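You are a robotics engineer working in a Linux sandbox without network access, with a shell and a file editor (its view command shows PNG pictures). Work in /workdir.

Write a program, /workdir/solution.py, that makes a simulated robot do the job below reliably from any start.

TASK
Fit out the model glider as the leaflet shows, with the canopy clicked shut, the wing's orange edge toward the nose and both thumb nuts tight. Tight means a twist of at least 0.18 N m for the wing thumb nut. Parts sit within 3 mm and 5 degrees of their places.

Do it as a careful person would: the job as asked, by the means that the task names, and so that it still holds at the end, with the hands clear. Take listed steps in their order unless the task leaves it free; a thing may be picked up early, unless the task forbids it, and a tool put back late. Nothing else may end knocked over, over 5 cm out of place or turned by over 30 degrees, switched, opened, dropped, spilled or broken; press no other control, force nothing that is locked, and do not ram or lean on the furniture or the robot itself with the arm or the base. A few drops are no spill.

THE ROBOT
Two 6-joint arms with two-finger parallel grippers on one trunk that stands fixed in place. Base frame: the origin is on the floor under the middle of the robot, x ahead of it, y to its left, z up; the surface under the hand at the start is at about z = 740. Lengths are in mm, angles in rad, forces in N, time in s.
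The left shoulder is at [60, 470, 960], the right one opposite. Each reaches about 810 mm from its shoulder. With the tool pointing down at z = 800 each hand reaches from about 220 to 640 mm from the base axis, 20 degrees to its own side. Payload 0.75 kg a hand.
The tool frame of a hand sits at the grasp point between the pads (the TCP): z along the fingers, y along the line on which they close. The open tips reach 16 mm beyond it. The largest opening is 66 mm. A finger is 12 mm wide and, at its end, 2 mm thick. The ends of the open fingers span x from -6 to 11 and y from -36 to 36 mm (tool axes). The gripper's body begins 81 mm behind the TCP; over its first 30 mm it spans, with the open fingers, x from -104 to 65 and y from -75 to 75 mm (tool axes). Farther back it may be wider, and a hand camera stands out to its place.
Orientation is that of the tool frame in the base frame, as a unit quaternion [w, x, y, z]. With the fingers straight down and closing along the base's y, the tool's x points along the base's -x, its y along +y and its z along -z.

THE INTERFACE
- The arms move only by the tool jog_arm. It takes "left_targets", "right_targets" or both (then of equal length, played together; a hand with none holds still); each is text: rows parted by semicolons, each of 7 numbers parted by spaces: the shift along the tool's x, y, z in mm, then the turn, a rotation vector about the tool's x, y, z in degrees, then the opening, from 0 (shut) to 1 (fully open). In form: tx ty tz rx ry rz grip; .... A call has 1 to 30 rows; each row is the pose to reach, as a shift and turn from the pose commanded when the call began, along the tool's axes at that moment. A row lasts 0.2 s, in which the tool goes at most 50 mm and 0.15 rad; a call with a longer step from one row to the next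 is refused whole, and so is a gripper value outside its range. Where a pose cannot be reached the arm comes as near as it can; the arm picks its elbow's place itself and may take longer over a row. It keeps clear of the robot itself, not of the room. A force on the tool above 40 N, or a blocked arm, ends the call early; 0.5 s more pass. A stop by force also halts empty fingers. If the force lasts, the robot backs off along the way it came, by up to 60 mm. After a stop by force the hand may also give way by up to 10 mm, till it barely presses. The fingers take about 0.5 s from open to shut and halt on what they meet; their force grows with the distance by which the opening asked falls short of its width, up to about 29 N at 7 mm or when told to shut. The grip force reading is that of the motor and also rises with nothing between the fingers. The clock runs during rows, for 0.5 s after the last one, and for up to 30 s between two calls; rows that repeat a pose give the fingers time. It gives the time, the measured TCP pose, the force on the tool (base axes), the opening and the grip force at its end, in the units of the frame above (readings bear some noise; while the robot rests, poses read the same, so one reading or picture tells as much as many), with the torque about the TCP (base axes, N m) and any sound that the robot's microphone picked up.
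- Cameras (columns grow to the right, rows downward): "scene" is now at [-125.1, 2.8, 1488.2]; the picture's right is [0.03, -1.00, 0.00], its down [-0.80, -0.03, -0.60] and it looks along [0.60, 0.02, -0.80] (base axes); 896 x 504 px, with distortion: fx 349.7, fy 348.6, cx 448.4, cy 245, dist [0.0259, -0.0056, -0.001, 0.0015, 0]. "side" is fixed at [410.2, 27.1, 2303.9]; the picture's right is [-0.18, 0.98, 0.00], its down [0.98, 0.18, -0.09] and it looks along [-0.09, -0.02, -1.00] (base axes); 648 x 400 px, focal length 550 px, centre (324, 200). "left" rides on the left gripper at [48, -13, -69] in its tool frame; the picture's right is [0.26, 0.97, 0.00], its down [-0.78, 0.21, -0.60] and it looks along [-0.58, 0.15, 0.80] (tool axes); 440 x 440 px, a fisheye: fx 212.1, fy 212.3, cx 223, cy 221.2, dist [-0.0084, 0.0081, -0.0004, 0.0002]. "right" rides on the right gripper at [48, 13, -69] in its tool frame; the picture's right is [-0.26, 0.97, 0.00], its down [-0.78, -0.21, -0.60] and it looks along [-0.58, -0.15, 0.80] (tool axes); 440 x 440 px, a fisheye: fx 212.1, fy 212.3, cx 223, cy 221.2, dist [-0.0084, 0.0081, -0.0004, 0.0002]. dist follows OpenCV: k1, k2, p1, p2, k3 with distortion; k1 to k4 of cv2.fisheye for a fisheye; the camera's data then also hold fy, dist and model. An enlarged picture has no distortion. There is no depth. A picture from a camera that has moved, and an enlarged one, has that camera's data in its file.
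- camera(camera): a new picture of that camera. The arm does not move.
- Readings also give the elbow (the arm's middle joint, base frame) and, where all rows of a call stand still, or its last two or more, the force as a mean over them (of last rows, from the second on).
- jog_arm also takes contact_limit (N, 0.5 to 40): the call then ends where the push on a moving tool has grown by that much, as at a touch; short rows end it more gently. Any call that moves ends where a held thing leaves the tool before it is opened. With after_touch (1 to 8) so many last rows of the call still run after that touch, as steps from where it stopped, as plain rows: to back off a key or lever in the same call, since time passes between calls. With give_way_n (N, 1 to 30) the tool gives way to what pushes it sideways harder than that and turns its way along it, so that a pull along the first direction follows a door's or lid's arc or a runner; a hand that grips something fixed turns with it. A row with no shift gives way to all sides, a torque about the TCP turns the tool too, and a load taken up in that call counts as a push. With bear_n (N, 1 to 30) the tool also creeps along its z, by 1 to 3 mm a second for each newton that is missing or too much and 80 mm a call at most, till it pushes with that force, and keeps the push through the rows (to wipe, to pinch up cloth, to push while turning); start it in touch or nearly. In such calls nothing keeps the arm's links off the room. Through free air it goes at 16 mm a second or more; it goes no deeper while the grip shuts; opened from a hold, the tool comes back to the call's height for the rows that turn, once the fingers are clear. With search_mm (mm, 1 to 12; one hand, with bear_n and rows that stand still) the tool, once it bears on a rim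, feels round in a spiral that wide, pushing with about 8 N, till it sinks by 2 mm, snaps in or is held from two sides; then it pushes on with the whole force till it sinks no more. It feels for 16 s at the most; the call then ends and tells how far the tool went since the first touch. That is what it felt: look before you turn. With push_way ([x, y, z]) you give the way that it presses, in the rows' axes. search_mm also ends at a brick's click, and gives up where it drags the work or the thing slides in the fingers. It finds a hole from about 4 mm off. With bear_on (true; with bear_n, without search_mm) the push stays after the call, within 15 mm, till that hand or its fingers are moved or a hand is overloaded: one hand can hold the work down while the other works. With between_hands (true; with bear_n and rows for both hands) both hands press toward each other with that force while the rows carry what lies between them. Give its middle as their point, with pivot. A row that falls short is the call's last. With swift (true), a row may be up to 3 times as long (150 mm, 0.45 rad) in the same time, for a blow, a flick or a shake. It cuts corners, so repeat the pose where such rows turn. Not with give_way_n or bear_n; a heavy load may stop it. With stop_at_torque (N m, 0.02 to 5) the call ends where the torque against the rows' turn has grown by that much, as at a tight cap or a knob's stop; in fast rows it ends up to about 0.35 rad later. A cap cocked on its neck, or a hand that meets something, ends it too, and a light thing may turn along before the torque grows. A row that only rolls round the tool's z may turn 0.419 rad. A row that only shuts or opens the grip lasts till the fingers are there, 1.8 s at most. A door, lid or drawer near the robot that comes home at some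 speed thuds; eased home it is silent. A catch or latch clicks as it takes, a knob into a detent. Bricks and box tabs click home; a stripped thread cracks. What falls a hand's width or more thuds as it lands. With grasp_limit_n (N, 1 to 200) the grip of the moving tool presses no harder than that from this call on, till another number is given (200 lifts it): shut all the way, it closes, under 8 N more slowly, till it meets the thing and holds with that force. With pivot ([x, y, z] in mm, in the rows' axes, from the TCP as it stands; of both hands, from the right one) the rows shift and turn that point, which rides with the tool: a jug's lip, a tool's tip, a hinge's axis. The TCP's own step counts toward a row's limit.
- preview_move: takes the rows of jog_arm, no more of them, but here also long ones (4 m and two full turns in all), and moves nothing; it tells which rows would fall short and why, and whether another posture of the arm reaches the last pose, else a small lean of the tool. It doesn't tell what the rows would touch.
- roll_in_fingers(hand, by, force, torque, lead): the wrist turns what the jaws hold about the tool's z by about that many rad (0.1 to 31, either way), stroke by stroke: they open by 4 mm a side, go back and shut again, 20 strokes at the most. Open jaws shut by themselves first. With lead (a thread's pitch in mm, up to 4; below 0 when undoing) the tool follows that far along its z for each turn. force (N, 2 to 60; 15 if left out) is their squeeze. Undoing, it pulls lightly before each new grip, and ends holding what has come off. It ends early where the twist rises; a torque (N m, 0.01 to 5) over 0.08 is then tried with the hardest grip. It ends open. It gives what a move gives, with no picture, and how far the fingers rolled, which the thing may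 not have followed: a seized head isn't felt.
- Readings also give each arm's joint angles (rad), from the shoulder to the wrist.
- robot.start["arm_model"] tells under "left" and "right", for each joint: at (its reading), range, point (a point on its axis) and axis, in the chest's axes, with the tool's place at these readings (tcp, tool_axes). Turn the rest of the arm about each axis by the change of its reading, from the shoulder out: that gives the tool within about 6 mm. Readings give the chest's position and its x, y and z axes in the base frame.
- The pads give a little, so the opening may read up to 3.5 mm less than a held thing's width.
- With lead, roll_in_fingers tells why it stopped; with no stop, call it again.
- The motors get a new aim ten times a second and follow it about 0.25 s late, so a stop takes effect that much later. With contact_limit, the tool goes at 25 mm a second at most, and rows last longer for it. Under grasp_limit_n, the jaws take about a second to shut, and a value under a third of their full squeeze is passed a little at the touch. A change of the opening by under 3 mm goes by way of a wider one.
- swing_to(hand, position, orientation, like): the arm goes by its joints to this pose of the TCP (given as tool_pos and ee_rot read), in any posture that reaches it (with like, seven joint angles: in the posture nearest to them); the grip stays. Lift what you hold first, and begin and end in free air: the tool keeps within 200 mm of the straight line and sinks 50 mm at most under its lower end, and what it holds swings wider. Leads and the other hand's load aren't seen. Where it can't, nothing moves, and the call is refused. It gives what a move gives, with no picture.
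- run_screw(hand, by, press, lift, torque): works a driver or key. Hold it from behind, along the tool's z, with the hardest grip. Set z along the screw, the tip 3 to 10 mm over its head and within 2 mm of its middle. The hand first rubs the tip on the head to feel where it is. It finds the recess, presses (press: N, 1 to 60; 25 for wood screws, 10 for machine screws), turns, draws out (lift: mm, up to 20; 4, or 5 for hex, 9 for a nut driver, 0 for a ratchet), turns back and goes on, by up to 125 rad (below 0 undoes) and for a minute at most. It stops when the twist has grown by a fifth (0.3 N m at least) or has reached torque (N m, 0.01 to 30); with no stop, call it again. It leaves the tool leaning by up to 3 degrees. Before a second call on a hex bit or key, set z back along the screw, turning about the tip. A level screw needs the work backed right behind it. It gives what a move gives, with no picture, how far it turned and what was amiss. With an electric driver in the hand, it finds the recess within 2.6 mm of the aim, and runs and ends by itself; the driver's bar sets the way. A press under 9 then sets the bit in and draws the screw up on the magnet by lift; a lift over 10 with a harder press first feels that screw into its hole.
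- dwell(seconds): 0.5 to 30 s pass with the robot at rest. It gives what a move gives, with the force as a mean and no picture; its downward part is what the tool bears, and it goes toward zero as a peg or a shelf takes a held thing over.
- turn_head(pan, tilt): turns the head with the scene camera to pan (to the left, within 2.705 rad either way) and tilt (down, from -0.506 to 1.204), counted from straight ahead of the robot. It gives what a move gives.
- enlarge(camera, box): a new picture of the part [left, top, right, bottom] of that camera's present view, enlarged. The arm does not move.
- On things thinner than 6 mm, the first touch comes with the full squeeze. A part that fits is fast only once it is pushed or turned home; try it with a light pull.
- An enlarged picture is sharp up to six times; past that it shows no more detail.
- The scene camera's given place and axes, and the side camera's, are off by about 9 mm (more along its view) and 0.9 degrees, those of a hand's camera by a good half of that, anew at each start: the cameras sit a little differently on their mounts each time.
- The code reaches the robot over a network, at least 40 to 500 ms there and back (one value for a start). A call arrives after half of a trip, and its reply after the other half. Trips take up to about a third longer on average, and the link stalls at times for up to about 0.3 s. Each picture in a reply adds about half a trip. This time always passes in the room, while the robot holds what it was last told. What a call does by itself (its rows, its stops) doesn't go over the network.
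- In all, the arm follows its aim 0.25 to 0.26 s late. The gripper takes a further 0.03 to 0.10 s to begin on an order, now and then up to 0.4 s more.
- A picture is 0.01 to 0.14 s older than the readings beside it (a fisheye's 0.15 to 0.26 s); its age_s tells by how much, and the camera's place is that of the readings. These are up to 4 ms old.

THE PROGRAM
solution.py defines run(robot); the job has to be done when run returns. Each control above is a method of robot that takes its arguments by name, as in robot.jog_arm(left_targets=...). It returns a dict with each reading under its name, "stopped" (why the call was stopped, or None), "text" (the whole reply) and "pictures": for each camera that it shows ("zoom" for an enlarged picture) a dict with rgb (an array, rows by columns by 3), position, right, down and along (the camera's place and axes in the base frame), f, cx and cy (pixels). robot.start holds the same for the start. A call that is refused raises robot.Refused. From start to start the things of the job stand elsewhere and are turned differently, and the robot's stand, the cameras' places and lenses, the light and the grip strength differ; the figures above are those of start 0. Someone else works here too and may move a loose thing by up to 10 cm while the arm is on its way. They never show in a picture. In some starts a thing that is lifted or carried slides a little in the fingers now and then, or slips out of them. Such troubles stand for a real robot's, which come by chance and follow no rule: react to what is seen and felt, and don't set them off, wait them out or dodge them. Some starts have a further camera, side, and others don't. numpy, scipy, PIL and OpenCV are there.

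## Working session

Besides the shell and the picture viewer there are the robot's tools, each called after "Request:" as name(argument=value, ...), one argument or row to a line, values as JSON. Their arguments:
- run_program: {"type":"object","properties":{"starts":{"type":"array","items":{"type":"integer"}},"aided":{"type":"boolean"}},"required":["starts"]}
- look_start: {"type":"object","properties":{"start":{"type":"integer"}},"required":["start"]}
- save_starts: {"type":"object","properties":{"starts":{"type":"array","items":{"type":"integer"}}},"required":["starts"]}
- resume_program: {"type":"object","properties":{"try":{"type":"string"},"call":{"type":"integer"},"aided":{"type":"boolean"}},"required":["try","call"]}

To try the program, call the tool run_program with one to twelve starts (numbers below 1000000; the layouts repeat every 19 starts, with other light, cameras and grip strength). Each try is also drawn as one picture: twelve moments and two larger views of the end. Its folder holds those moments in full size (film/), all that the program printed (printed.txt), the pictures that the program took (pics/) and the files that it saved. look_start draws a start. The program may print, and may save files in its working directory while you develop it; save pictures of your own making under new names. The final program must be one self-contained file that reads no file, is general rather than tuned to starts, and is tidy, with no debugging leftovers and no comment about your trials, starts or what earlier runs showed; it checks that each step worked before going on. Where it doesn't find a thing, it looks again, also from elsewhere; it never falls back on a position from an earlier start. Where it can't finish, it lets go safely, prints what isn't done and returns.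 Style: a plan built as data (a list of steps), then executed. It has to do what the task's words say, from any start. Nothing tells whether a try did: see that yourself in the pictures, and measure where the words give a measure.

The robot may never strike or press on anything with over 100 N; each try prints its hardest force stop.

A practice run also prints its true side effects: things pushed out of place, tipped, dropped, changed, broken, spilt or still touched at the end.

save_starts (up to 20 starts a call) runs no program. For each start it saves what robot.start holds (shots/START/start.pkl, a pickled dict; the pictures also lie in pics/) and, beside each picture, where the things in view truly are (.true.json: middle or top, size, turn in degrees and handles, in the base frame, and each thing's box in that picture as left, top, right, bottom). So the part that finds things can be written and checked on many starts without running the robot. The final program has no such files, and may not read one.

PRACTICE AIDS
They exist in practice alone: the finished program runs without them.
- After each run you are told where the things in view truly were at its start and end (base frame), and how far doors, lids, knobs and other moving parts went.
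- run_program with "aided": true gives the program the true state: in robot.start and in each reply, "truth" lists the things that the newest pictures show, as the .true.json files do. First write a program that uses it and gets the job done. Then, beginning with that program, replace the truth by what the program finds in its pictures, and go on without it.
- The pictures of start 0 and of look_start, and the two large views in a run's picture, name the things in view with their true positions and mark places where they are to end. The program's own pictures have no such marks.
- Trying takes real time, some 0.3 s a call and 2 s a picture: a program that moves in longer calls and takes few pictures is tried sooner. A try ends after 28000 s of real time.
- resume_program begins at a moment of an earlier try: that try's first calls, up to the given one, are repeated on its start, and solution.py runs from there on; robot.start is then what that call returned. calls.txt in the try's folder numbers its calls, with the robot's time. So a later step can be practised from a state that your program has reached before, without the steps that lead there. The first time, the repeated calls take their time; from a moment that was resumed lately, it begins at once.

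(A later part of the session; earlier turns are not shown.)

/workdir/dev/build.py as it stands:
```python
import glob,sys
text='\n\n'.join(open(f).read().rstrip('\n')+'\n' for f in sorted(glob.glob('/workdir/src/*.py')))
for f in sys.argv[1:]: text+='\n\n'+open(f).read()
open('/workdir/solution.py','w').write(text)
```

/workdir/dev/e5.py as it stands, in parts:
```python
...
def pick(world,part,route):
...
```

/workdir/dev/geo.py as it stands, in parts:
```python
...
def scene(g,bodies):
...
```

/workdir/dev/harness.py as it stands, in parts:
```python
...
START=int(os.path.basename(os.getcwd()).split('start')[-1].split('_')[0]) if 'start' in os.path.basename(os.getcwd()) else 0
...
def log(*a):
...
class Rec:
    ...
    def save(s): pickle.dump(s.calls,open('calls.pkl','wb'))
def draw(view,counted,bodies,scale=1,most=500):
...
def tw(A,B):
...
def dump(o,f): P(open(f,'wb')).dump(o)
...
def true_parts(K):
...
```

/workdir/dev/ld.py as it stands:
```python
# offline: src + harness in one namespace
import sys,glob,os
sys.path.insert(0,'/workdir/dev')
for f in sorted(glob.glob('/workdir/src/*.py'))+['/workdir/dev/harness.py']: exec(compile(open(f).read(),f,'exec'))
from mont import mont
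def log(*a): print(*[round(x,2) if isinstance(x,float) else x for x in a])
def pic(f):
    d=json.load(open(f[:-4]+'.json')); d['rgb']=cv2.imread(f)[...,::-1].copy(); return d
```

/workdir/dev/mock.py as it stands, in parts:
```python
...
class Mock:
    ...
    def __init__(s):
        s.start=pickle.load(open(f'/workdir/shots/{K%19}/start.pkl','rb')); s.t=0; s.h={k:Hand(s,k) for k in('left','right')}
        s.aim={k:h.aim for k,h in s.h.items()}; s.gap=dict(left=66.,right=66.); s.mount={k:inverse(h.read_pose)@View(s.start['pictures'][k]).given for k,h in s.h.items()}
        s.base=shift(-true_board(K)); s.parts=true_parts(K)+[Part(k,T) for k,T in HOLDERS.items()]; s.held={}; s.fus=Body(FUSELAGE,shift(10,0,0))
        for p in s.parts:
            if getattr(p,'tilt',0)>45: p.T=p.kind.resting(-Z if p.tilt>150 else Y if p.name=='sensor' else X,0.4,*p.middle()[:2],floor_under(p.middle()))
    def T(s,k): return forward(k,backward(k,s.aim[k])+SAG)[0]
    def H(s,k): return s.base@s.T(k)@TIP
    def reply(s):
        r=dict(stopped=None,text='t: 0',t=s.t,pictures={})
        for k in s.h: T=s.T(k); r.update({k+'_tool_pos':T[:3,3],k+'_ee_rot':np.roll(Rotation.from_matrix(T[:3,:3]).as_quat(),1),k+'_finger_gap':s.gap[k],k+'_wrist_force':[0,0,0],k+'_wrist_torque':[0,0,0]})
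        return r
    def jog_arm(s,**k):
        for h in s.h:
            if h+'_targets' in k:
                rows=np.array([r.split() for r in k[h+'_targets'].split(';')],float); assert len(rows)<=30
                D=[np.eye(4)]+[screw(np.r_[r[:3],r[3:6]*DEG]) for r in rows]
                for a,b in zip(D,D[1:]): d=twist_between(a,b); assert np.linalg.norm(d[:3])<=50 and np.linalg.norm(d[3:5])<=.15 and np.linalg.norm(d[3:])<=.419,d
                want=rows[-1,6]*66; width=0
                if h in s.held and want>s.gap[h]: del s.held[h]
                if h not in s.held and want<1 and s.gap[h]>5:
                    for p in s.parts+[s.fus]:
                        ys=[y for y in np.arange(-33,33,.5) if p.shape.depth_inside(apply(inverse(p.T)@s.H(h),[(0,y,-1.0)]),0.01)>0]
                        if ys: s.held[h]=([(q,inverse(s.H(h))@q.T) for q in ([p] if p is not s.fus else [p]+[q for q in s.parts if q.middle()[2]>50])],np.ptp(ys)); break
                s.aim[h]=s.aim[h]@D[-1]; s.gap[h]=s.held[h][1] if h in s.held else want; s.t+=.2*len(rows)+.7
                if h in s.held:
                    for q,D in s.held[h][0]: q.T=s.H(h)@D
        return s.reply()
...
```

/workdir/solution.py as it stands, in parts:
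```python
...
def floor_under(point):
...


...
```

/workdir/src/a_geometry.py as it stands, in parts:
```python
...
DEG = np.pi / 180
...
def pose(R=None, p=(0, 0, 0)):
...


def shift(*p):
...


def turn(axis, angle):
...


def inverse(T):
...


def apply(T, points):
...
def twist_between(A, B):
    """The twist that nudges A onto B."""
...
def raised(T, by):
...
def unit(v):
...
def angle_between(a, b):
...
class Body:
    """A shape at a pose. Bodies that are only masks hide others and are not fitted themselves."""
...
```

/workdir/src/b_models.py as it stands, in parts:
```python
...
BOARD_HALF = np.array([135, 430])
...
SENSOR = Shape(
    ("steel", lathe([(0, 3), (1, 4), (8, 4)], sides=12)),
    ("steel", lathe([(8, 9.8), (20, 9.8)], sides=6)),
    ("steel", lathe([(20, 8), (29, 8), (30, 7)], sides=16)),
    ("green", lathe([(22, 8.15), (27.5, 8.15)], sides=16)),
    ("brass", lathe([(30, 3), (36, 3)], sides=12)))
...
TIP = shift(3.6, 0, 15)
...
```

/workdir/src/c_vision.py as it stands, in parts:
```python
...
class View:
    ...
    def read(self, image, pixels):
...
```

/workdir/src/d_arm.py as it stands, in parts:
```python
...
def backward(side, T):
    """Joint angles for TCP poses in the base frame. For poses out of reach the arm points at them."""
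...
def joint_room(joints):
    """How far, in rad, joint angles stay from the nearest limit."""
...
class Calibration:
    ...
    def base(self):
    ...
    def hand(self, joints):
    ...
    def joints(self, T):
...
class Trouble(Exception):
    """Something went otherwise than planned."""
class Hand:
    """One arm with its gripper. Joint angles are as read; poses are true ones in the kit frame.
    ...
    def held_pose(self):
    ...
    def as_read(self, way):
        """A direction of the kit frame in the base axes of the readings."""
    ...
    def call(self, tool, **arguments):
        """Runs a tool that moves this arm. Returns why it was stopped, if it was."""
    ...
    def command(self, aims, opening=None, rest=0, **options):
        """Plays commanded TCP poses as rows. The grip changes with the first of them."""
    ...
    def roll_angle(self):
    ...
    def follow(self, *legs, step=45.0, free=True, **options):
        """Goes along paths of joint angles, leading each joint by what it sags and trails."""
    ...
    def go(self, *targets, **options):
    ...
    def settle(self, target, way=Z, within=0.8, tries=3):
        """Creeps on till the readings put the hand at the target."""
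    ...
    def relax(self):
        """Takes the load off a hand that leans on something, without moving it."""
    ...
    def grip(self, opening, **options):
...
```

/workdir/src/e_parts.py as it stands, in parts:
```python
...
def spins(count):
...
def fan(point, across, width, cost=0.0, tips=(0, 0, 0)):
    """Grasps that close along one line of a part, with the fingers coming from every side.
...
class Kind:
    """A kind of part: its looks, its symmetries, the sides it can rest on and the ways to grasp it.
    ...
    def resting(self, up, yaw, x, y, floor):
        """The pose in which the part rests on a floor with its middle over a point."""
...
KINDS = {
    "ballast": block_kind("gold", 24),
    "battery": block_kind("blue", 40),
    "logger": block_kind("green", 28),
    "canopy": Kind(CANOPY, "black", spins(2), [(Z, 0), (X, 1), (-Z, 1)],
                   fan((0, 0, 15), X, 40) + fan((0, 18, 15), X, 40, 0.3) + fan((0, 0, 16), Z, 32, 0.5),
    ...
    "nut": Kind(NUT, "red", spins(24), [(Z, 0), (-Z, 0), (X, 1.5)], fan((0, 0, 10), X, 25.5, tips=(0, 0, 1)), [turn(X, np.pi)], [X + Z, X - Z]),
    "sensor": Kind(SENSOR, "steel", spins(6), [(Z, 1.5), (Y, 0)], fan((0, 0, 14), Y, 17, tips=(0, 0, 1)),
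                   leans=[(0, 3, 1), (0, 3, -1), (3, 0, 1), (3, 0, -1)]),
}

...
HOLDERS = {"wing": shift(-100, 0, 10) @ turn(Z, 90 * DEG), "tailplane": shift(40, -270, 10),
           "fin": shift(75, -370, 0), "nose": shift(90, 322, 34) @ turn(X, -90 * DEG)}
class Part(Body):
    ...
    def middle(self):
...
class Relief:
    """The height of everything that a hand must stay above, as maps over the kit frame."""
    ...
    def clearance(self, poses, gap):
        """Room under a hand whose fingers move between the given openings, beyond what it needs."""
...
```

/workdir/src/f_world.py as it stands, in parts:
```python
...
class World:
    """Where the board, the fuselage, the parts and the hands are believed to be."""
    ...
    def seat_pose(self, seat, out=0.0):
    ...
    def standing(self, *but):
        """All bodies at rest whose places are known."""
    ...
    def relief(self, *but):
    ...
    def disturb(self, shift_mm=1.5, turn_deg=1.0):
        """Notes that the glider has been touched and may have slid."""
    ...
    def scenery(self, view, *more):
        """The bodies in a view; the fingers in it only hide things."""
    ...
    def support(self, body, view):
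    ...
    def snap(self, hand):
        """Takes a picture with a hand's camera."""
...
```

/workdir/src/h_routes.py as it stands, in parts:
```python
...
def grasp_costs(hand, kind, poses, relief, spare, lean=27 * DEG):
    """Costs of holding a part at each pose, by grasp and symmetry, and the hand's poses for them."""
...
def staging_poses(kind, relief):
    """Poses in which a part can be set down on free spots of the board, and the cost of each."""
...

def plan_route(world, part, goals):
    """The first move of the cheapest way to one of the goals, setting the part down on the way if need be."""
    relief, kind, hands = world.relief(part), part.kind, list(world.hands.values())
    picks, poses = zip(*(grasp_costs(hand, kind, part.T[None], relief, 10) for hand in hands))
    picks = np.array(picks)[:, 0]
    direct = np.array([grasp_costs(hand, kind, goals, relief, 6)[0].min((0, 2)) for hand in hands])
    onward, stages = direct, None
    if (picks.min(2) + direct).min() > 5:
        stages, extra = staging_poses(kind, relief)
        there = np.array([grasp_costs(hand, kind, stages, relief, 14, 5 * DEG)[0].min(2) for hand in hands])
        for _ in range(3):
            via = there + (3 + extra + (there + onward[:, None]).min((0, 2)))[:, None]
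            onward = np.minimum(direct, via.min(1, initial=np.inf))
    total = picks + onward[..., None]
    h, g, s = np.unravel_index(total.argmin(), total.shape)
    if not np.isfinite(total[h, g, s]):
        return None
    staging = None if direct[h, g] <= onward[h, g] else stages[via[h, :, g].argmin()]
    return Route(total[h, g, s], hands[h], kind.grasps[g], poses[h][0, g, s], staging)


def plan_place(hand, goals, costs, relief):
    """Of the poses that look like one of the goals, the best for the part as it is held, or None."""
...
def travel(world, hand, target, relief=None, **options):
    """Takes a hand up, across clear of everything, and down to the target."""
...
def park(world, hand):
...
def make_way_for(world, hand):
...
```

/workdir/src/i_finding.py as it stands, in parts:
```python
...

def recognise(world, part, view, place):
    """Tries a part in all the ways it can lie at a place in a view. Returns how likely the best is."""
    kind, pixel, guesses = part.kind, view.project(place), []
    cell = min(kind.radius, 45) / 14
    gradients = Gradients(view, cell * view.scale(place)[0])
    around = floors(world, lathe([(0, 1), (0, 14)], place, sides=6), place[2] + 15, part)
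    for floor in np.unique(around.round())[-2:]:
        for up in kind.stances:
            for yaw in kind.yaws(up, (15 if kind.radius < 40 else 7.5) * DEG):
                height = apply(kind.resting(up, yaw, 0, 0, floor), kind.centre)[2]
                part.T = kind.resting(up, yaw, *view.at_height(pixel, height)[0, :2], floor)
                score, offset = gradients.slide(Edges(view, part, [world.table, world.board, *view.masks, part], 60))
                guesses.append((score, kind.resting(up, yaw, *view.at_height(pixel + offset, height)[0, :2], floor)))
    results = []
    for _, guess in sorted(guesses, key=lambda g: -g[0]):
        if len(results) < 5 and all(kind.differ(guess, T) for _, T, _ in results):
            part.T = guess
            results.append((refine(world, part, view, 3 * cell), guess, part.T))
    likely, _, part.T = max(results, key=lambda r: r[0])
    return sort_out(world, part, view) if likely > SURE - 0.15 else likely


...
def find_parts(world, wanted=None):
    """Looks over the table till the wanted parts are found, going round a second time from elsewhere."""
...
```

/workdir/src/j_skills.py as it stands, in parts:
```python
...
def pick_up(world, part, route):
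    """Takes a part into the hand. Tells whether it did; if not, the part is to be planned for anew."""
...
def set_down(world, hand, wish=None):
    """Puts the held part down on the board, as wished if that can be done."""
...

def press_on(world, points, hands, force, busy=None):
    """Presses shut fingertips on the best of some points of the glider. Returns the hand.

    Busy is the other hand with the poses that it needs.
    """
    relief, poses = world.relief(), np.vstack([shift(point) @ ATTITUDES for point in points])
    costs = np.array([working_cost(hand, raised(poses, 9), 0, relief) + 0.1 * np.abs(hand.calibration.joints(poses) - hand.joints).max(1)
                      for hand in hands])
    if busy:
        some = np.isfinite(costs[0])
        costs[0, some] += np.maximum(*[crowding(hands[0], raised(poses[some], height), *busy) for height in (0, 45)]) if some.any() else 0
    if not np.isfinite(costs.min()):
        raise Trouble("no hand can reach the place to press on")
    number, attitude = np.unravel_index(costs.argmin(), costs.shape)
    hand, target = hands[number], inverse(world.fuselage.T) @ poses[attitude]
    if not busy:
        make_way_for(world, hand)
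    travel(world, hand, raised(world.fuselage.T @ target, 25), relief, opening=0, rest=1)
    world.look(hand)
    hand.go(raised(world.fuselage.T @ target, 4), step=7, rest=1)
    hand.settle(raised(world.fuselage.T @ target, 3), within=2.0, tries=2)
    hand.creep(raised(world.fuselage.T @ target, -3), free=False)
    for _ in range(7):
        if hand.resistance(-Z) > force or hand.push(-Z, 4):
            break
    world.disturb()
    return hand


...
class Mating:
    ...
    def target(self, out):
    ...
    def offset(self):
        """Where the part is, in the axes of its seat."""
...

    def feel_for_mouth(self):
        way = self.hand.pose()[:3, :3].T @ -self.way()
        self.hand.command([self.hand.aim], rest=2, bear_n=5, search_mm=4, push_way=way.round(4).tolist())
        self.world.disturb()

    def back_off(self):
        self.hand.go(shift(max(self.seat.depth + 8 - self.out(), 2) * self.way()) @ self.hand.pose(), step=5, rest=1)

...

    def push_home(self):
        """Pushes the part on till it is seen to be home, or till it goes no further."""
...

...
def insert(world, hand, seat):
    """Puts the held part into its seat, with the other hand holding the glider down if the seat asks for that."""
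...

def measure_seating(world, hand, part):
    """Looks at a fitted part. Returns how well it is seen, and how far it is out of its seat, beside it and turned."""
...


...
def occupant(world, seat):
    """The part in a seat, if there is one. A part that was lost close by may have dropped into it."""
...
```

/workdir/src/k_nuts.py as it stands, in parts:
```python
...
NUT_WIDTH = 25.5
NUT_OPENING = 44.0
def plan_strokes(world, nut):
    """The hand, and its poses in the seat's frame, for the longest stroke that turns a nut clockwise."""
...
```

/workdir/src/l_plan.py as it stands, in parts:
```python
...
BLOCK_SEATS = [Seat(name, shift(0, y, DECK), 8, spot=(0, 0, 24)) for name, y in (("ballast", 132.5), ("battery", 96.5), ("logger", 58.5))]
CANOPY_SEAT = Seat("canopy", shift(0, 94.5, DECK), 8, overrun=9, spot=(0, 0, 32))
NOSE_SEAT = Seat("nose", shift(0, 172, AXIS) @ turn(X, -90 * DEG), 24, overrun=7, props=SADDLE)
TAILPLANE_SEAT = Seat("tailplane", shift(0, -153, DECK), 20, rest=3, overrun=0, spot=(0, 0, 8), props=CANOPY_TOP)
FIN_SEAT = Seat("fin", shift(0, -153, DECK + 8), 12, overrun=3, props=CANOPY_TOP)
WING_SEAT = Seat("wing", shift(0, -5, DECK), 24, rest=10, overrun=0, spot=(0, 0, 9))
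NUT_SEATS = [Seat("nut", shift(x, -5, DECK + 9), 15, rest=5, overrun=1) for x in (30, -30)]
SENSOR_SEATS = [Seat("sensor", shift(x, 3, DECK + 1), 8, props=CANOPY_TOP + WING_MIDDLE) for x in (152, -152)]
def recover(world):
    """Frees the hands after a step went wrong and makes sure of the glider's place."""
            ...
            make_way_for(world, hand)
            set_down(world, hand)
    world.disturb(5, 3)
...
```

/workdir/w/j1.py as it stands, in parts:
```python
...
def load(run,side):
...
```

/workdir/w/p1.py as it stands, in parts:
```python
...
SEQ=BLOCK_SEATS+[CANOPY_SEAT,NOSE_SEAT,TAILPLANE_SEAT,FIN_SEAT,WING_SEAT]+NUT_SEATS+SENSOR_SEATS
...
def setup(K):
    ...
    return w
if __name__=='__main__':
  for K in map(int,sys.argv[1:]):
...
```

```bash
cd /workdir; python3 - <<'E'
import re
p='src/e_parts.py'; s=open(p).read()
s=s.replace('''    "sensor": Kind(SENSOR, "steel", spins(6), [(Z, 1.5), (Y, 0)], fan((0, 0, 14), Y, 17, tips=(0, 0, 1)),
''','''    "sensor": Kind(SENSOR, "steel", spins(6), [(Z, 1.5), (Y, 0)],
                   fan((0, 0, 14), Y, 17, tips=(0, 0, 1)) + fan((0, 0, 15), X, 19.5, 1, tips=(0, 0, 2)),
''')
open(p,'w').write(s)
E
(python3 w/p1.py 0 11 17 5 > w/o1.txt &  python3 w/p1.py 14 9 16 1 > w/o2.txt; wait; cat w/o1.txt w/o2.txt); python3 - <<'E'
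import json,glob
th=json.load(open(glob.glob('/workdir/shots/0/pics/*scene.true.json')[0]))['things']
for t in th: print({k:v for k,v in t.items() if k not in('box',)})
E
```

```text
0 bal:0.7l bat:0.3l log:1.0l can:0.0l nos:0.0l tai:0.2r fin:0.3r win:1.7r nut:0.2r(r 270/0) nut:0.2r(r 270/0) sen:1.5r sen:9.5r* 10s
11 bal:0.3l bat:0.6l log:4.0l* can:0.2l nos:0.0l tai:0.2r fin:0.3r win:1.6r nut:0.0r(r 270/0) nut:0.7r(r 270/0) sen:1.0r sen:10.0r* 13s
17 bal:0.3l bat:0.3l log:6.2l* can:0.2l nos:0.0l tai:0.2r fin:0.3r win:1.7r nut:0.0r(r 270/0) nut:0.2r(r 270/0) sen:1.5r sen:NONE[ -98. -443.] 13s
5 bal:0.7l bat:1.1l log:1.9l can:0.5l nos:0.0l tai:0.2r fin:0.3r win:1.5r nut:0.5r(r 82/18) nut:NONE[ 127. -145.](r 135/6) sen:4.7r sen:0.8r 8s
14 bal:0.4l bat:0.6l log:1.2l can:0.2l nos:0.0l tai:0.3r fin:0.4r win:1.8r nut:1.0r(r 75/30) nut:0.7r(r 97/18) sen:NONE[ 170. -271.] sen:0.5r 8s
9 bal:0.3l bat:0.3l log:0.5l can:0.0l nos:0.0l tai:0.5r fin:0.7r win:3.4l nut:1.8r(l 82/18) nut:1.0r(l 135/6) sen:8.6r* sen:0.8r 8s
16 bal:0.3l bat:8.5l* log:0.7l can:0.0l nos:0.0l tai:0.3r fin:0.3r win:2.1l nut:1.8r(l 135/12) nut:0.8r(l 270/0) sen:6.9r* sen:0.6r 12s
1 bal:3.5l bat:1.7l log:6.3l* can:1.1l nos:0.2l tai:0.2r fin:0.3r win:1.5r nut:0.2r(r 120/12) nut:0.2r(r 270/0) sen:2.9r sen:0.6r 5s
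{'name': 'glider fuselage', 'centre': [405.0, -37.0, 801.0], 'size': [376.0, 92.0, 99.0], 'yaw': -90.0, 'tilt': 0, 'foot_top_z': [752.0, 851.0]}
{'name': 'nose ballast', 'centre': [270.0, 368.0, 764.0], 'size': [24.0, 26.0, 24.0], 'yaw': -4.0, 'tilt': 0, 'foot_top_z': [752.0, 776.0]}
{'name': 'model battery', 'centre': [305.0, 275.0, 764.0], 'size': [40.0, 26.0, 24.0], 'yaw': -90.0, 'tilt': 0, 'foot_top_z': [752.0, 776.0]}
{'name': 'flight logger', 'centre': [257.0, 415.0, 752.0], 'size': [28.0, 26.0, 24.0], 'yaw': -2.0, 'tilt': 0, 'foot_top_z': [740.0, 764.0]}
{'name': 'glider wing', 'centre': [295.0, -45.0, 766.0], 'size': [56.0, 354.0, 9.0], 'yaw': 0.0, 'tilt': 0, 'foot_top_z': [762.0, 771.0]}
{'name': 'wingtip sensor', 'centre': [537.0, -527.0, 748.0], 'size': [17.0, 20.0, 36.0], 'yaw': -58.0, 'tilt': 90, 'foot_top_z': [736.0, 761.0]}
{'name': 'wingtip sensor', 'centre': [338.0, -345.0, 770.0], 'size': [17.0, 20.0, 36.0], 'yaw': 101.0, 'tilt': 0, 'foot_top_z': [752.0, 788.0]}
{'name': 'tailplane', 'centre': [435.0, -315.0, 766.0], 'size': [46.0, 126.0, 8.0], 'yaw': -90.0, 'tilt': 0, 'foot_top_z': [762.0, 770.0]}
{'name': 'tail fin', 'centre': [470.0, -418.0, 789.0], 'size': [52.0, 13.0, 75.0], 'yaw': -90.0, 'tilt': 0, 'foot_top_z': [752.0, 827.0]}
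{'name': 'glider nose', 'centre': [485.0, 303.0, 786.0], 'size': [32.0, 32.0, 51.0], 'yaw': 89.0, 'tilt': 90, 'foot_top_z': [769.0, 802.0]}
{'name': 'canopy', 'centre': [372.0, 337.0, 768.0], 'size': [114.0, 40.0, 32.0], 'yaw': 92.0, 'tilt': 0, 'foot_top_z': [752.0, 784.0]}
{'name': 'wing thumb nut', 'centre': [328.0, -530.0, 747.0], 'size': [26.0, 26.0, 15.0], 'yaw': -116.0, 'tilt': 0, 'foot_top_z': [740.0, 755.0]}
{'name': 'wing thumb nut', 'centre': [561.0, -388.0, 747.0], 'size': [26.0, 26.0, 15.0], 'yaw': 29.0, 'tilt': 0, 'foot_top_z': [740.0, 755.0]}
{'name': 'glider kit board', 'centre': [395.0, -45.0, 771.0], 'size': [860.0, 270.0, 62.0], 'yaw': -90.0, 'tilt': 0, 'foot_top_z': [740.0, 802.0]}
{'name': 'glider leaflet', 'centre': [726.0, -30.0, 873.0], 'size': [420.0, 193.0, 265.0], 'yaw': -92.0, 'tilt': 0, 'foot_top_z': [740.0, 1005.0]}
```

```bash
cd /workdir; cat > w/p2.py <<'E'
exec(open('/workdir/w/p1.py').read().replace("__name__=='__main__'","0"))
K=int(sys.argv[1]); w=setup(K)
for seat in SEQ[:-2]:
    p=[p for p in w.parts if p.name==seat.name and not p.seat][0]; p.T,p.seat=w.seat_pose(seat),seat
kind=KINDS['sensor']; seat=SENSOR_SEATS[0]; relief=w.relief()
for h in w.hands.values():
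    c,poses=grasp_costs(h,kind,w.seat_pose(seat)[None],relief,6)
    for g,cc,pp in zip(kind.grasps,c[0],poses[0]):
        if np.isfinite(cc.min()): print(h.side,g.width,'tilt',round(angle_between(g.hand[:3,2],-Z)/DEG),'cam',g.hand[2,0].round(2),'cost',cc.min().round(1),h.calibration.joints(pp[cc.argmin()]))
    for tilt in range(30,90,5):
        best=None
        for yaw in range(0,360,3):
            T=w.seat_pose(seat)@shift(0,0,14)@turn(Z,yaw*DEG)@turn(Y,np.pi-tilt*DEG); q=h.calibration.joints(T); r=joint_room(q)
            if best is None or r>best[0]: best=(r,yaw,q,relief.clearance(T[None],(17,23)))
        print(tilt,best)
E
python3 w/p2.py 14
```

```text
30 (np.float64(-0.10371232068866665), 0, array([ 0.75,  1.17,  0.4 , -0.38,  1.2 ,  0.82]), array([2.33], dtype=float32))
35 (np.float64(-0.10371232068866665), 0, array([ 0.77,  1.19,  0.4 , -0.46,  1.14,  0.87]), array([2.01], dtype=float32))
40 (np.float64(-0.10371232068866665), 0, array([ 0.79,  1.2 ,  0.4 , -0.54,  1.08,  0.93]), array([1.72], dtype=float32))
45 (np.float64(-0.10371232068866665), 0, array([ 0.8 ,  1.22,  0.4 , -0.64,  1.02,  1.  ]), array([-0.55], dtype=float32))
50 (np.float64(0.016136314751874048), 321, array([ 0.65,  1.13,  0.61,  0.04,  0.53, -0.05]), array([1.53], dtype=float32))
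55 (np.float64(0.05118444615938533), 312, array([ 0.61,  1.1 ,  0.73,  0.49,  0.41, -0.59]), array([1.33], dtype=float32))
60 (np.float64(0.04982729309599976), 306, array([ 0.57,  1.1 ,  0.78,  0.93,  0.4 , -1.09]), array([1.17], dtype=float32))
65 (np.float64(0.042092585884867084), 303, array([ 0.55,  1.11,  0.82,  1.29,  0.42, -1.47]), array([-0.39], dtype=float32))
70 (np.float64(0.040697865443270365), 303, array([ 0.54,  1.11,  0.88,  1.64,  0.42, -1.81]), array([-10.43], dtype=float32))
75 (np.float64(0.003125821894015779), 300, array([ 0.52,  1.15,  0.87,  1.82,  0.52, -2.  ]), array([-20.58], dtype=float32))
80 (np.float64(-0.049942078792788), 297, array([ 0.5 ,  1.2 ,  0.82,  1.91,  0.63, -2.1 ]), array([-32.3], dtype=float32))
85 (np.float64(-0.12057246714447611), 294, array([ 0.48,  1.27,  0.74,  1.96,  0.73, -2.14]), array([-42.28], dtype=float32))
30 (np.float64(-0.10371232068866665), 0, array([ 0.77,  1.17,  0.4 , -0.38,  1.2 ,  0.84]), array([2.33], dtype=float32))
35 (np.float64(-0.10371232068866665), 0, array([ 0.79,  1.19,  0.4 , -0.46,  1.14,  0.89]), array([2.01], dtype=float32))
40 (np.float64(-0.10371232068866665), 0, array([ 0.8 ,  1.2 ,  0.4 , -0.55,  1.08,  0.95]), array([1.72], dtype=float32))
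45 (np.float64(-0.10371232068866665), 0, array([ 0.82,  1.22,  0.4 , -0.65,  1.03,  1.02]), array([-0.55], dtype=float32))
50 (np.float64(-0.10371232068866665), 0, array([ 0.83,  1.24,  0.4 , -0.75,  0.98,  1.09]), array([-9.5], dtype=float32))
55 (np.float64(0.00831464145725147), 39, array([ 0.67,  1.14,  0.64,  0.02,  0.4 , -0.02]), array([-3.18], dtype=float32))
60 (np.float64(0.01208966959626101), 51, array([ 0.61,  1.14,  0.71,  0.75,  0.36, -0.86]), array([1.17], dtype=float32))
65 (np.float64(-0.0009591386807765723), 21, array([ 0.78,  1.15,  0.73, -1.18,  0.4 ,  1.33]), array([-36.23], dtype=float32))
70 (np.float64(0.0029293260982266034), 21, array([ 0.78,  1.15,  0.8 , -1.57,  0.39,  1.71]), array([-44.87], dtype=float32))
75 (np.float64(-0.008083252943959396), 21, array([ 0.79,  1.16,  0.84, -1.89,  0.43,  2.04]), array([-50.88], dtype=float32))
80 (np.float64(-0.08072410361139926), 60, array([ 0.54,  1.21,  0.8 ,  1.98,  0.55, -2.14]), array([-71.46], dtype=float32))
85 (np.float64(-0.1315167099062613), 63, array([ 0.52,  1.28,  0.72,  2.03,  0.65, -2.19]), array([-89.05], dtype=float32))
```

```bash
cd /workdir; cat >> src/k_nuts.py <<'E'


def turn_nut(world, hand, nut, grips, out):
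    """One stroke: grips the nut, turns it till it resists or the stroke ends, and opens. Tells whether it resisted."""
    start = world.seat_pose(nut.seat, out) @ grips[0]
    hand.settle(start, unit(start[:3, 1]), 0.9, 4)
    hand.grip(0)
    if not NUT_WIDTH - 5 < hand.gap < NUT_WIDTH + 3:
        hand.grip(NUT_OPENING)
        raise Trouble("the fingers missed the nut")
    path = hand.calibration.joints(world.seat_pose(nut.seat, out) @ grips)
    stopped = hand.follow(path[1:] + hand.joints - path[0], step=7, free=False, stop_at_torque=0.1)
    hand.grip(NUT_OPENING)
    world.disturb()
    return stopped
E
cat >> src/l_plan.py <<'E'


def clear_the_way(world, seats):
    """Moves the loose parts that would be hard to get at once some seats are filled."""
    def pick_cost(part, relief):
        return min(grasp_costs(hand, part.kind, part.T[None], relief, 10)[0].min() for hand in world.hands.values())

    to_come = [Body(KINDS[seat.name].shape, world.seat_pose(seat)) for seat in seats]
    for part in [p for p in world.parts if p.name in ("nut", "sensor")]:
        for _ in range(4):
            find_parts(world, [part])
            later = Relief(world.standing(part) + to_come, world.base)
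            if pick_cost(part, later) <= pick_cost(part, world.relief(part)) + 1.5:
                break
            spots, costs = staging_poses(part.kind, later)
            route = plan_route(world, part, spots)
            if route and pick_up(world, part, route):
                set_down(world, route.hand, plan_place(route.hand, spots, costs, later))


Step = namedtuple("Step", "title skill arguments", defaults=((),))

PLAN = [
    Step("find the kit", find_kit),
    Step("find the parts", find_parts),
    *[Step(f"put the {seat.name} in its pocket", fit_to_seat, (seat,)) for seat in BLOCK_SEATS],
    Step("click the canopy shut", fit_to_seat, (CANOPY_SEAT,)),
    Step("push the nose onto its peg", fit_to_seat, (NOSE_SEAT,)),
    Step("clear the way for tail and wing", clear_the_way, ([TAILPLANE_SEAT, FIN_SEAT, WING_SEAT],)),
    Step("put the tailplane on its pins", fit_to_seat, (TAILPLANE_SEAT,)),
    Step("push the fin on", fit_to_seat, (FIN_SEAT,)),
    Step("put the wing on its studs", fit_to_seat, (WING_SEAT,)),
    *[Step(f"start the {which} thumb nut", fit_to_seat, (seat,)) for which, seat in zip(("far", "near"), NUT_SEATS)],
    *[Step(f"put the {which} wingtip sensor in", fit_to_seat, (seat,)) for which, seat in zip(("far", "near"), SENSOR_SEATS)],
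]
E
cat > dev/wrap.py <<'E'
import functools
def ck(o,name):
    os.makedirs('ck',exist_ok=True); dump(o,'ck/%s%04d.pkl'%(name,ROB.n if ROB else 0))
def jpg(name,im): os.makedirs('ck',exist_ok=True); cv2.imwrite('ck/%04d_%s.jpg'%(ROB.n,name),im,[cv2.IMWRITE_JPEG_QUALITY,88])
def r1(v): return '['+' '.join('%.1f'%x for x in np.ravel(v)).replace('-0.0','0').replace('.0','')+']'
def r2(v): return '['+' '.join('%.2f'%x for x in np.ravel(v)).replace('0.','.')+']'
LASTZOOM=[None]
_zoom=World.zoom
def zoom(world,*a,**k): LASTZOOM[0]=_zoom(world,*a,**k); return LASTZOOM[0]
World.zoom=zoom
_look=World.look
def look(world,hand,view=None,**k):
    view=view or world.snap(hand); ck((world,hand.side,view),'look')
    T0=hand.pose(); H0=hand.hold
    view=_look(world,hand,view,**k)
    log('see',hand.side[0],'d',r1(tw(T0,hand.pose())),'fus',r1(tw(shift(10,0,0),world.fuselage.T)[[0,1,5]]),'sup',world.seen and float(world.seen),
        *(['hold',r1(tw(hand.pose()@H0,hand.held_pose())),hand.hold_support] if hand.holding else []))
    bodies=[world.table]+world.standing()+view.masks[:2]+([hand.holding] if hand.holding else []); counted=[b for b in bodies[1:] if not b.mask]
    im=draw(view,counted,bodies,2)
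    if hand.holding: im=np.hstack([im,cv2.resize(draw(LASTZOOM[0],counted,bodies,2),im.shape[1::-1])])
    jpg('look',im)
    return view
World.look=look
def fx(hand): return r1(hand.force)
def wrap_log(owner,name,fmt,pre=None):
    f=getattr(owner,name) if isinstance(owner,type) else globals()[name]
    def g(*a,**k):
        if pre: pre(*a,**k)
        t=time.process_time(); r=f(*a,**k); dt=time.process_time()-t; m=fmt(r,*a,**k)
        if m is not None: log(name,*m,*(['%.0fs'%dt] if dt>4 else []))
        return r
    setattr(owner,name,g) if isinstance(owner,type) else globals().__setitem__(name,g)
def lie(p): return None if p.T is None else r1(p.middle())+' up'+r2(p.T[2,:3])
def shot(world,part,view,tag):
    if part.T is not None and view is not None: jpg(tag+'_'+part.name,draw(view,[part],world.scenery(view,part),2))
wrap_log(None,'recognise',lambda r,w,p,v,pl:(shot(w,p,v,'rec'),(p.name,r1(pl),float(r),lie(p)))[1],lambda w,p,v,pl:ck((w,p,v,pl),'rec_'+p.name))
wrap_log(None,'confirm',lambda r,w,h,p:(shot(w,p,LASTZOOM[0],'con'),ck((w,p,LASTZOOM[0]),'con'),(p.name,r,lie(p),p.T is not None and w.support(p,LASTZOOM[0])))[2])
wrap_log(None,'plan_route',lambda r,w,p,g:(p.name,None) if r is None else (p.name,float(r.cost),r.hand.side,'z',r2(r.pick[:3,2]),'w',r.grasp.width,'stage',None if r.staging is None else r1(r.staging[:3,3])))
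wrap_log(None,'pick_up',lambda r,w,p,ro:(p.name,r,'gap',ro.hand.gap,fx(ro.hand)))
wrap_log(None,'set_down',lambda r,w,h,*a:(h.side,))
wrap_log(None,'press_on',lambda r,*a:(r.side,r1(r.pose()[:3,3]),'z',r2(r.pose()[:3,2]),fx(r)))
def _ms(r,w,h,p):
    home=p.T; p.T=r.T; shot(w,p,LASTZOOM[0],'seat'); p.T=home; ck((w,p,LASTZOOM[0]),'seat')
    return (p.name,'sup %.2f out %.1f beside %.1f turned %.1f'%r[:4])
wrap_log(None,'measure_seating',_ms)
def ms(m): return (r1(m.offset()),'rot',r1(tw(m.target(m.out()),m.hand.pose())[3:]),'F',fx(m.hand))
for n in('look','line_up','feel_for_mouth','push_home','back_off'): wrap_log(Mating,n,lambda r,m,*a:ms(m))
wrap_log(Hand,'push',lambda r,h,way,d,**k:(h.side[0],float(d),r1(h.pose()[:3,3]),fx(h)))
wrap_log(Hand,'creep',lambda r,h,T,*a,**k:(h.side[0],r1(tw(T,h.pose())),fx(h)) if r else None)
wrap_log(Hand,'grip',lambda r,h,o,**k:(float(o),h.gap,r1(h.pose()[:3,3])))
def report(world):
    for t in true_parts(START):
        ps=[p for p in world.parts if p.name==t.name and p.T is not None]
        p=min(ps,key=lambda p:np.linalg.norm(p.middle()-t.middle())) if ps else None
        log('FOUND',t.name,'tilt',t.tilt,*(('MISSING',) if p is None else (r1(p.middle()-t.middle()),'tilt',round(angle_between(p.T[:3,2],Z)/DEG))))
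def cheat(world):
    for t in true_parts(START):
        p=[p for p in world.parts if p.name==t.name and p.T is None][0]; p.T=t.T
        if t.tilt>45: p.T=p.kind.resting(-Z if t.tilt>150 else Y if p.name=='sensor' else X,0.4,*t.middle()[:2],0 if (np.abs(t.middle()[:2])<BOARD_HALF).all() else -12)
    for p in world.parts:
        if p.T is None: p.T=HOLDERS[p.name]
        p.holder=None
def run_steps(robot,steps):
    robot=Rec(robot); t0=time.time()
    try:
        world=World(robot)
        for title,skill,args in steps:
            for attempt in range(3):
                log('=====',title,attempt); ck((world,title),'step')
                try:
                    if attempt: recover(world)
                    skill(world,*args); break
                except (Trouble,robot.Refused) as e: log('TROUBLE',repr(e))
                except Exception: log(traceback.format_exc()); print(traceback.format_exc()[-400:])
            else:
                log('GAVE UP',title); print('gave up',title); recover(world)
            if skill is find_parts: report(world)
            robot.save()
        for h in world.hands.values(): park(world,h)
    except Exception: log(traceback.format_exc()); print(traceback.format_exc()[-600:])
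    finally: robot.save(); log('wall',time.time()-t0,robot.wall,time.process_time())
E
cat > dev/e9.py <<'E'
def twist_z(hand): return float(hand.torque@hand.as_read(Z))
def st(tag,hand,*more): log(tag,'tz %.3f'%twist_z(hand),'T',r2(hand.torque),'F',fx(hand),'roll %.3f'%hand.roll_angle(),'p',r1(hand.pose()[:3,3]),'gap',hand.gap,*more)
def tighten_x(world,seat,mode):
    nut=occupant(world,seat); hand,grips=plan_strokes(world,nut); make_way_for(world,hand)
    log('strokes',hand.side,len(grips),'lean',angle_between(grips[0][:3,2],-Z)/DEG)
    out=5.0
    travel(world,hand,world.seat_pose(seat,22)@grips[0],opening=NUT_OPENING,rest=1)
    total=0
    for k in range(16):
        seen=measure_seating(world,hand,nut); out=np.clip(seen.out,0,8) if seen.support>.3 else out
        hand.go(world.seat_pose(seat,out+1)@grips[0],step=7,rest=1)
        if k==0: world.look(hand)
        start=world.seat_pose(seat,out)@grips[0]
        hand.settle(start,unit(start[:3,1]),0.9,4)
        if mode=='rif':
            st('before',hand); r=hand.call('roll_in_fingers',hand=hand.side,by=6.3,lead=1.0,torque=0.25,force=20); hand.opening=hand.gap; st('RIF',hand); hand.grip(NUT_OPENING); world.disturb()
            hand.go(world.seat_pose(seat,out+1)@pose(hand.pose()[:3,:3],(0,0,10)),step=7) if 0 else None
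            travel(world,hand,world.seat_pose(seat,22)@grips[0],opening=NUT_OPENING,rest=1)
            if r and 'twist' in r+str(ROB.calls[-3][3]['text']): break
            if r or k>5: break
            continue
        hand.grip(0); st('gripped',hand)
        if hand.gap<15: raise Trouble('missed')
        path=hand.calibration.joints(world.seat_pose(seat,out)@grips); path=path+hand.joints-path[0]; stopped=None
        parts=np.array_split(path[1:],3 if len(path)>20 else 2); R0=hand.pose()
        for some in parts:
            R0=hand.pose(); stopped=hand.follow(some,step=7,free=False,stop_at_torque=0.1); total+=-twist_between(R0,hand.pose())[5]; st('turned',hand,'total %.2f'%total)
            if stopped: break
        if stopped:
            for j in range(30 if mode=='strip' else 16):
                i=np.abs(path-hand.joints).max(1).argmin()
                if i>=len(path)-1 and j>3: break
                c=apply(hand.calibration.base(),(0,0,0)); axis=hand.as_read(Z); centre=hand.aim[:3,3]+hand.as_read(world.seat_pose(seat,10+out)[:3,3]-(hand.pose()@inverse(TIP))[:3,3])
                s=hand.command([shift(centre)@turn(axis,-0.05)@shift(-centre)@hand.aim],rest=2); st('step',hand,s)
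                if s or abs(twist_z(hand))>(0.9 if mode=='strip' else 0.33): break
            done=abs(twist_z(hand))>0.25
            world.disturb(); world.look(hand); hand.relax(); st('relaxed',hand)
        hand.grip(NUT_OPENING); st('opened',hand); world.disturb()
        if stopped and done: break
        i=np.abs(path-hand.joints).max(1).argmin()
        hand.follow(hand.calibration.joints(world.seat_pose(seat,out+2)@grips[:i+1][::-1]),step=7,rest=1)
    hand.go(raised(hand.pose(),30),step=10); hand.grip(66); measure_seating(world,hand,nut)
def S(seat): return (seat.name,fit_to_seat,(seat,))
def T(seat,mode): return ('tighten '+mode,tighten_x,(seat,mode))
KIT=[('kit',find_kit,()),('cheat',cheat,())]; FIND=[('kit',find_kit,()),('parts',find_parts,())]
BL=[S(s) for s in BLOCK_SEATS]+[S(CANOPY_SEAT)]; N0,N1=NUT_SEATS
ORDER={0:FIND+BL,4:FIND+BL,6:FIND+BL,12:FIND+BL,
  8:KIT+[S(CANOPY_SEAT),S(NOSE_SEAT),S(TAILPLANE_SEAT),S(FIN_SEAT)],
  9:KIT+[S(CANOPY_SEAT),S(NOSE_SEAT),S(TAILPLANE_SEAT),S(FIN_SEAT)],
  19:KIT+[S(WING_SEAT),S(N0),T(N0,'rif'),S(N1),T(N1,'own')],
  7:KIT+[S(WING_SEAT),S(N0),T(N0,'own'),S(N1),T(N1,'strip')],
  1:KIT+[S(WING_SEAT),S(N0),T(N0,'own'),S(SENSOR_SEATS[0])],
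  14:KIT+[S(WING_SEAT),S(N0),T(N0,'own')],
  3:KIT+[S(WING_SEAT)]+[S(s) for s in SENSOR_SEATS],
  11:KIT+[S(WING_SEAT)]+[S(s) for s in SENSOR_SEATS]}
def run(robot): run_steps(robot,ORDER[START])
E
python3 - <<'E'
p='/workdir/dev/mock.py'; s=open(p).read()
s=s.replace("Hand(s,k) for","Hand(s,k,[]) for").replace("floor_under(p.middle())","0 if (np.abs(p.middle()[:2])<BOARD_HALF).all() else -12")
s=s.replace("k+'_finger_gap'","k+'_joint angles':np.insert(backward(k,T),2,0),k+'_finger_gap'")
s=s.replace("[(q,inverse(s.H(h))@q.T) for q in ([p] if p is not s.fus else [p]+[q for q in s.parts if q.middle()[2]>50])]","[(q,inverse(s.H(h))@q.T) for q in ([p] if p is not s.fus else [])]")
s=s.replace("r=dict(stopped=None,text='t: 0'","r=dict(stopped=None,heard='snap',text='t: 0'")
open(p,'w').write(s)
E
python3 dev/build.py dev/harness.py dev/wrap.py dev/e9.py; (timeout 560 python3 dev/mock.py 8 > w/o1.txt 2>&1 & timeout 560 python3 dev/mock.py 0 > w/o2.txt 2>&1; wait); cat w/o1.txt w/o2.txt; grep -v -E "creep|see|grip" /tmp/mock_start8/log.txt | cut -c1-200 | head -70
```

```text
gave up nose
gave up tailplane
14, in run_steps
    log('GAVE UP',title); print('gave up',title); recover(world)
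                                                  ~~~~~~~^^^^^^^
  File "/workdir/solution.py", line 2135, in recover
    set_down(world, hand)
    ~~~~~~~~^^^^^^^^^^^^^
  File "/workdir/solution.py", line 2267, in g
    t=time.process_time(); r=f(*a,**k); dt=time.process_time()-t; m=fmt(r,*a,**k)
                             ~^^^^^^^^
  File "/workdir/solution.py", line 1802, in set_down
    raise Trouble(f"there is no way to put the {part.name} down")
solution.Trouble: there is no way to put the tailplane down

[0 0] ===== kit 0
[10 14] ===== cheat 0
[10 14] ===== canopy 0
[10 14] plan_route canopy 0.0 left z [.00 -.00 -1.00] w 40 stage None
[14 19] confirm canopy True [-3.9 472.1 4.1] up[.00 .00 1.00] 0.95 5s
[22 29] pick_up canopy True gap 39.5 [0 0 0] 8s
[25 33] look [-3.1 -3.4 21.5] rot [0.2 1.3 -0.5] F [0 0 0] 9s
[29 37] look [-2.2 -0.7 4.3] rot [-0.8 1.3 -0.3] F [0 0 0] 9s
[33 45] line_up [-1.9 0.4 2.8] rot [0.6 0.8 0] F [0 0 0] 9s
[36 46] look [0.1 -1.7 3.4] rot [0.3 0.1 -0.2] F [0 0 0] 9s
[37 48] push l 3.43 [8.9 89.7 91] [0 0 0]
[38 50] push l 9.0 [8.7 89.8 82] [0 0 0]
[40 50] look [0 -1.5 -9] rot [0.3 0.2 -0.1] F [0 0 0] 10s
[41 51] push_home [0 -3.8 -6.1] rot [-0.1 0 -0.4] F [0 0 0] 10s
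[46 55] measure_seating canopy sup 0.50 out 2.4 beside 0.3 turned 0.5 8s
[53 65] push l 4.0 [11.9 93.8 103.9] [0 0 0]
[54 67] push l 4.0 [11.8 93.8 99.9] [0 0 0]
[55 69] push l 4.0 [11.8 93.9 95.9] [0 0 0]
[56 70] push l 4.0 [11.7 93.9 91.9] [0 0 0]
[57 72] push l 4.0 [11.7 94 87.9] [0 0 0]
[58 74] push l 4.0 [11.7 94 83.9] [0 0 0]
[59 76] push l 4.0 [11.6 94.1 79.9] [0 0 0]
[59 76] press_on left [11.6 94.1 79.9] z [.00 .01 -1.00] [0 0 0] 4s
[64 80] measure_seating canopy sup 0.43 out -5.7 beside 0.2 turned 0.5 9s
[64 80] ===== nose 0
[64 80] plan_route nose 0.0 left z [.00 .00 -1.00] w 32 stage None
[67 86] confirm nose True [90 347.5 34.1] up[-.00 -1.00 .00] 0.93 6s
[78 100] pick_up nose True gap 31.5 [0 0 0] 9s
[81 103] look [-8.5 -3.6 32.6] rot [0.5 1.1 -0.4] F [0 0 0] 6s
[88 115] push r 4.0 [10.3 -3.5 70] [0 0 0]
[89 117] push r 4.0 [10.3 -3.5 66] [0 0 0]
[90 119] push r 4.0 [10.3 -3.6 62] [0 0 0]
[91 120] push r 4.0 [10.2 -3.6 58] [0 0 0]
[92 122] push r 4.0 [10.2 -3.7 54] [0 0 0]
[93 124] push r 4.0 [10.2 -3.7 50] [0 0 0]
[94 125] push r 4.0 [10.1 -3.8 46] [0 0 0]
[94 125] press_on right [10.1 -3.8 46] z [-.02 .39 -.92] [0 0 0] 5s
[98 129] look [-2.2 0.7 26.5] rot [0.4 0.5 -0.4] F [0 0 0] 5s
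[102 133] line_up [0 1.1 27.1] rot [-0.3 0.4 -0.1] F [0 0 0] 5s
[105 135] look [1 -1.8 16.5] rot [-1.1 -0.7 0.1] F [0 0 0] 7s
[106 138] push l 10.0 [13 189.1 58.7] [0 0 0]
[107 140] push l 6.61 [13.1 182.5 58.7] [0 0 0]
[108 141] push l 7.0 [13.1 175.6 58.6] [0 0 0]
[110 141] look [1.9 -1.5 -1.4] rot [-0.7 -0.7 -0.5] F [0 0 0] 9s
[111 143] push_home [3.7 -6.5 -1.4] rot [-1 -1.2 -0.4] F [0 0 0] 9s
[119 151] measure_seating nose sup 0.11 out -0.2 beside 0.2 turned 1.6 7s
[119 151] TROUBLE Trouble("the nose isn't in its place")
[119 151] ===== nose 1
[132 171] measure_seating nose sup 0.03 out 0.2 beside 0.0 turned 0.1 6s
[137 175] recognise nose [42.3 197.6 0] 0.56 [35 183.7 16.1] up[1.00 .00 -.00]
[137 175] plan_route nose None
[137 175] TROUBLE Trouble('no hand can bring the nose to its place')
[137 175] ===== nose 2
[143 182] plan_route nose None
[143 182] TROUBLE Trouble('no hand can bring the nose to its place')
[143 182] GAVE UP nose
[149 188] ===== tailplane 0
[149 188] plan_route tailplane 0.25 right z [-.00 -.00 -1.00] w 46 stage None
[153 195] confirm tailplane True [39.9 -270.1 13.9] up[.00 .00 1.00] 0.95 6s
[163 207] pick_up tailplane True gap 45.5 [0 0 0] 9s
[166 209] look [-2.2 -0.5 34] rot [-0.6 0.7 0.1] F [0 0 0] 7s
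[173 221] push l 4.0 [10.5 93.4 101.8] [0 0 0]
[174 223] push l 4.0 [10.5 93.4 97.9] [0 0 0]
[175 224] push l 4.0 [10.5 93.4 93.9] [0 0 0]
[176 226] push l 4.0 [10.4 93.4 89.9] [0 0 0]
[177 228] push l 4.0 [10.4 93.4 85.9] [0 0 0]
[178 229] push l 4.0 [10.4 93.5 81.9] [0 0 0]
[179 231] push l 4.0 [10.3 93.5 77.9] [0 0 0]
[179 231] press_on left [10.3 93.5 77.9] z [-.11 -.09 -.99] [0 0 0] 5s
[183 235] look [1.4 3 35.4] rot [2.4 -0.4 0.4] F [0 0 0] 7s
```

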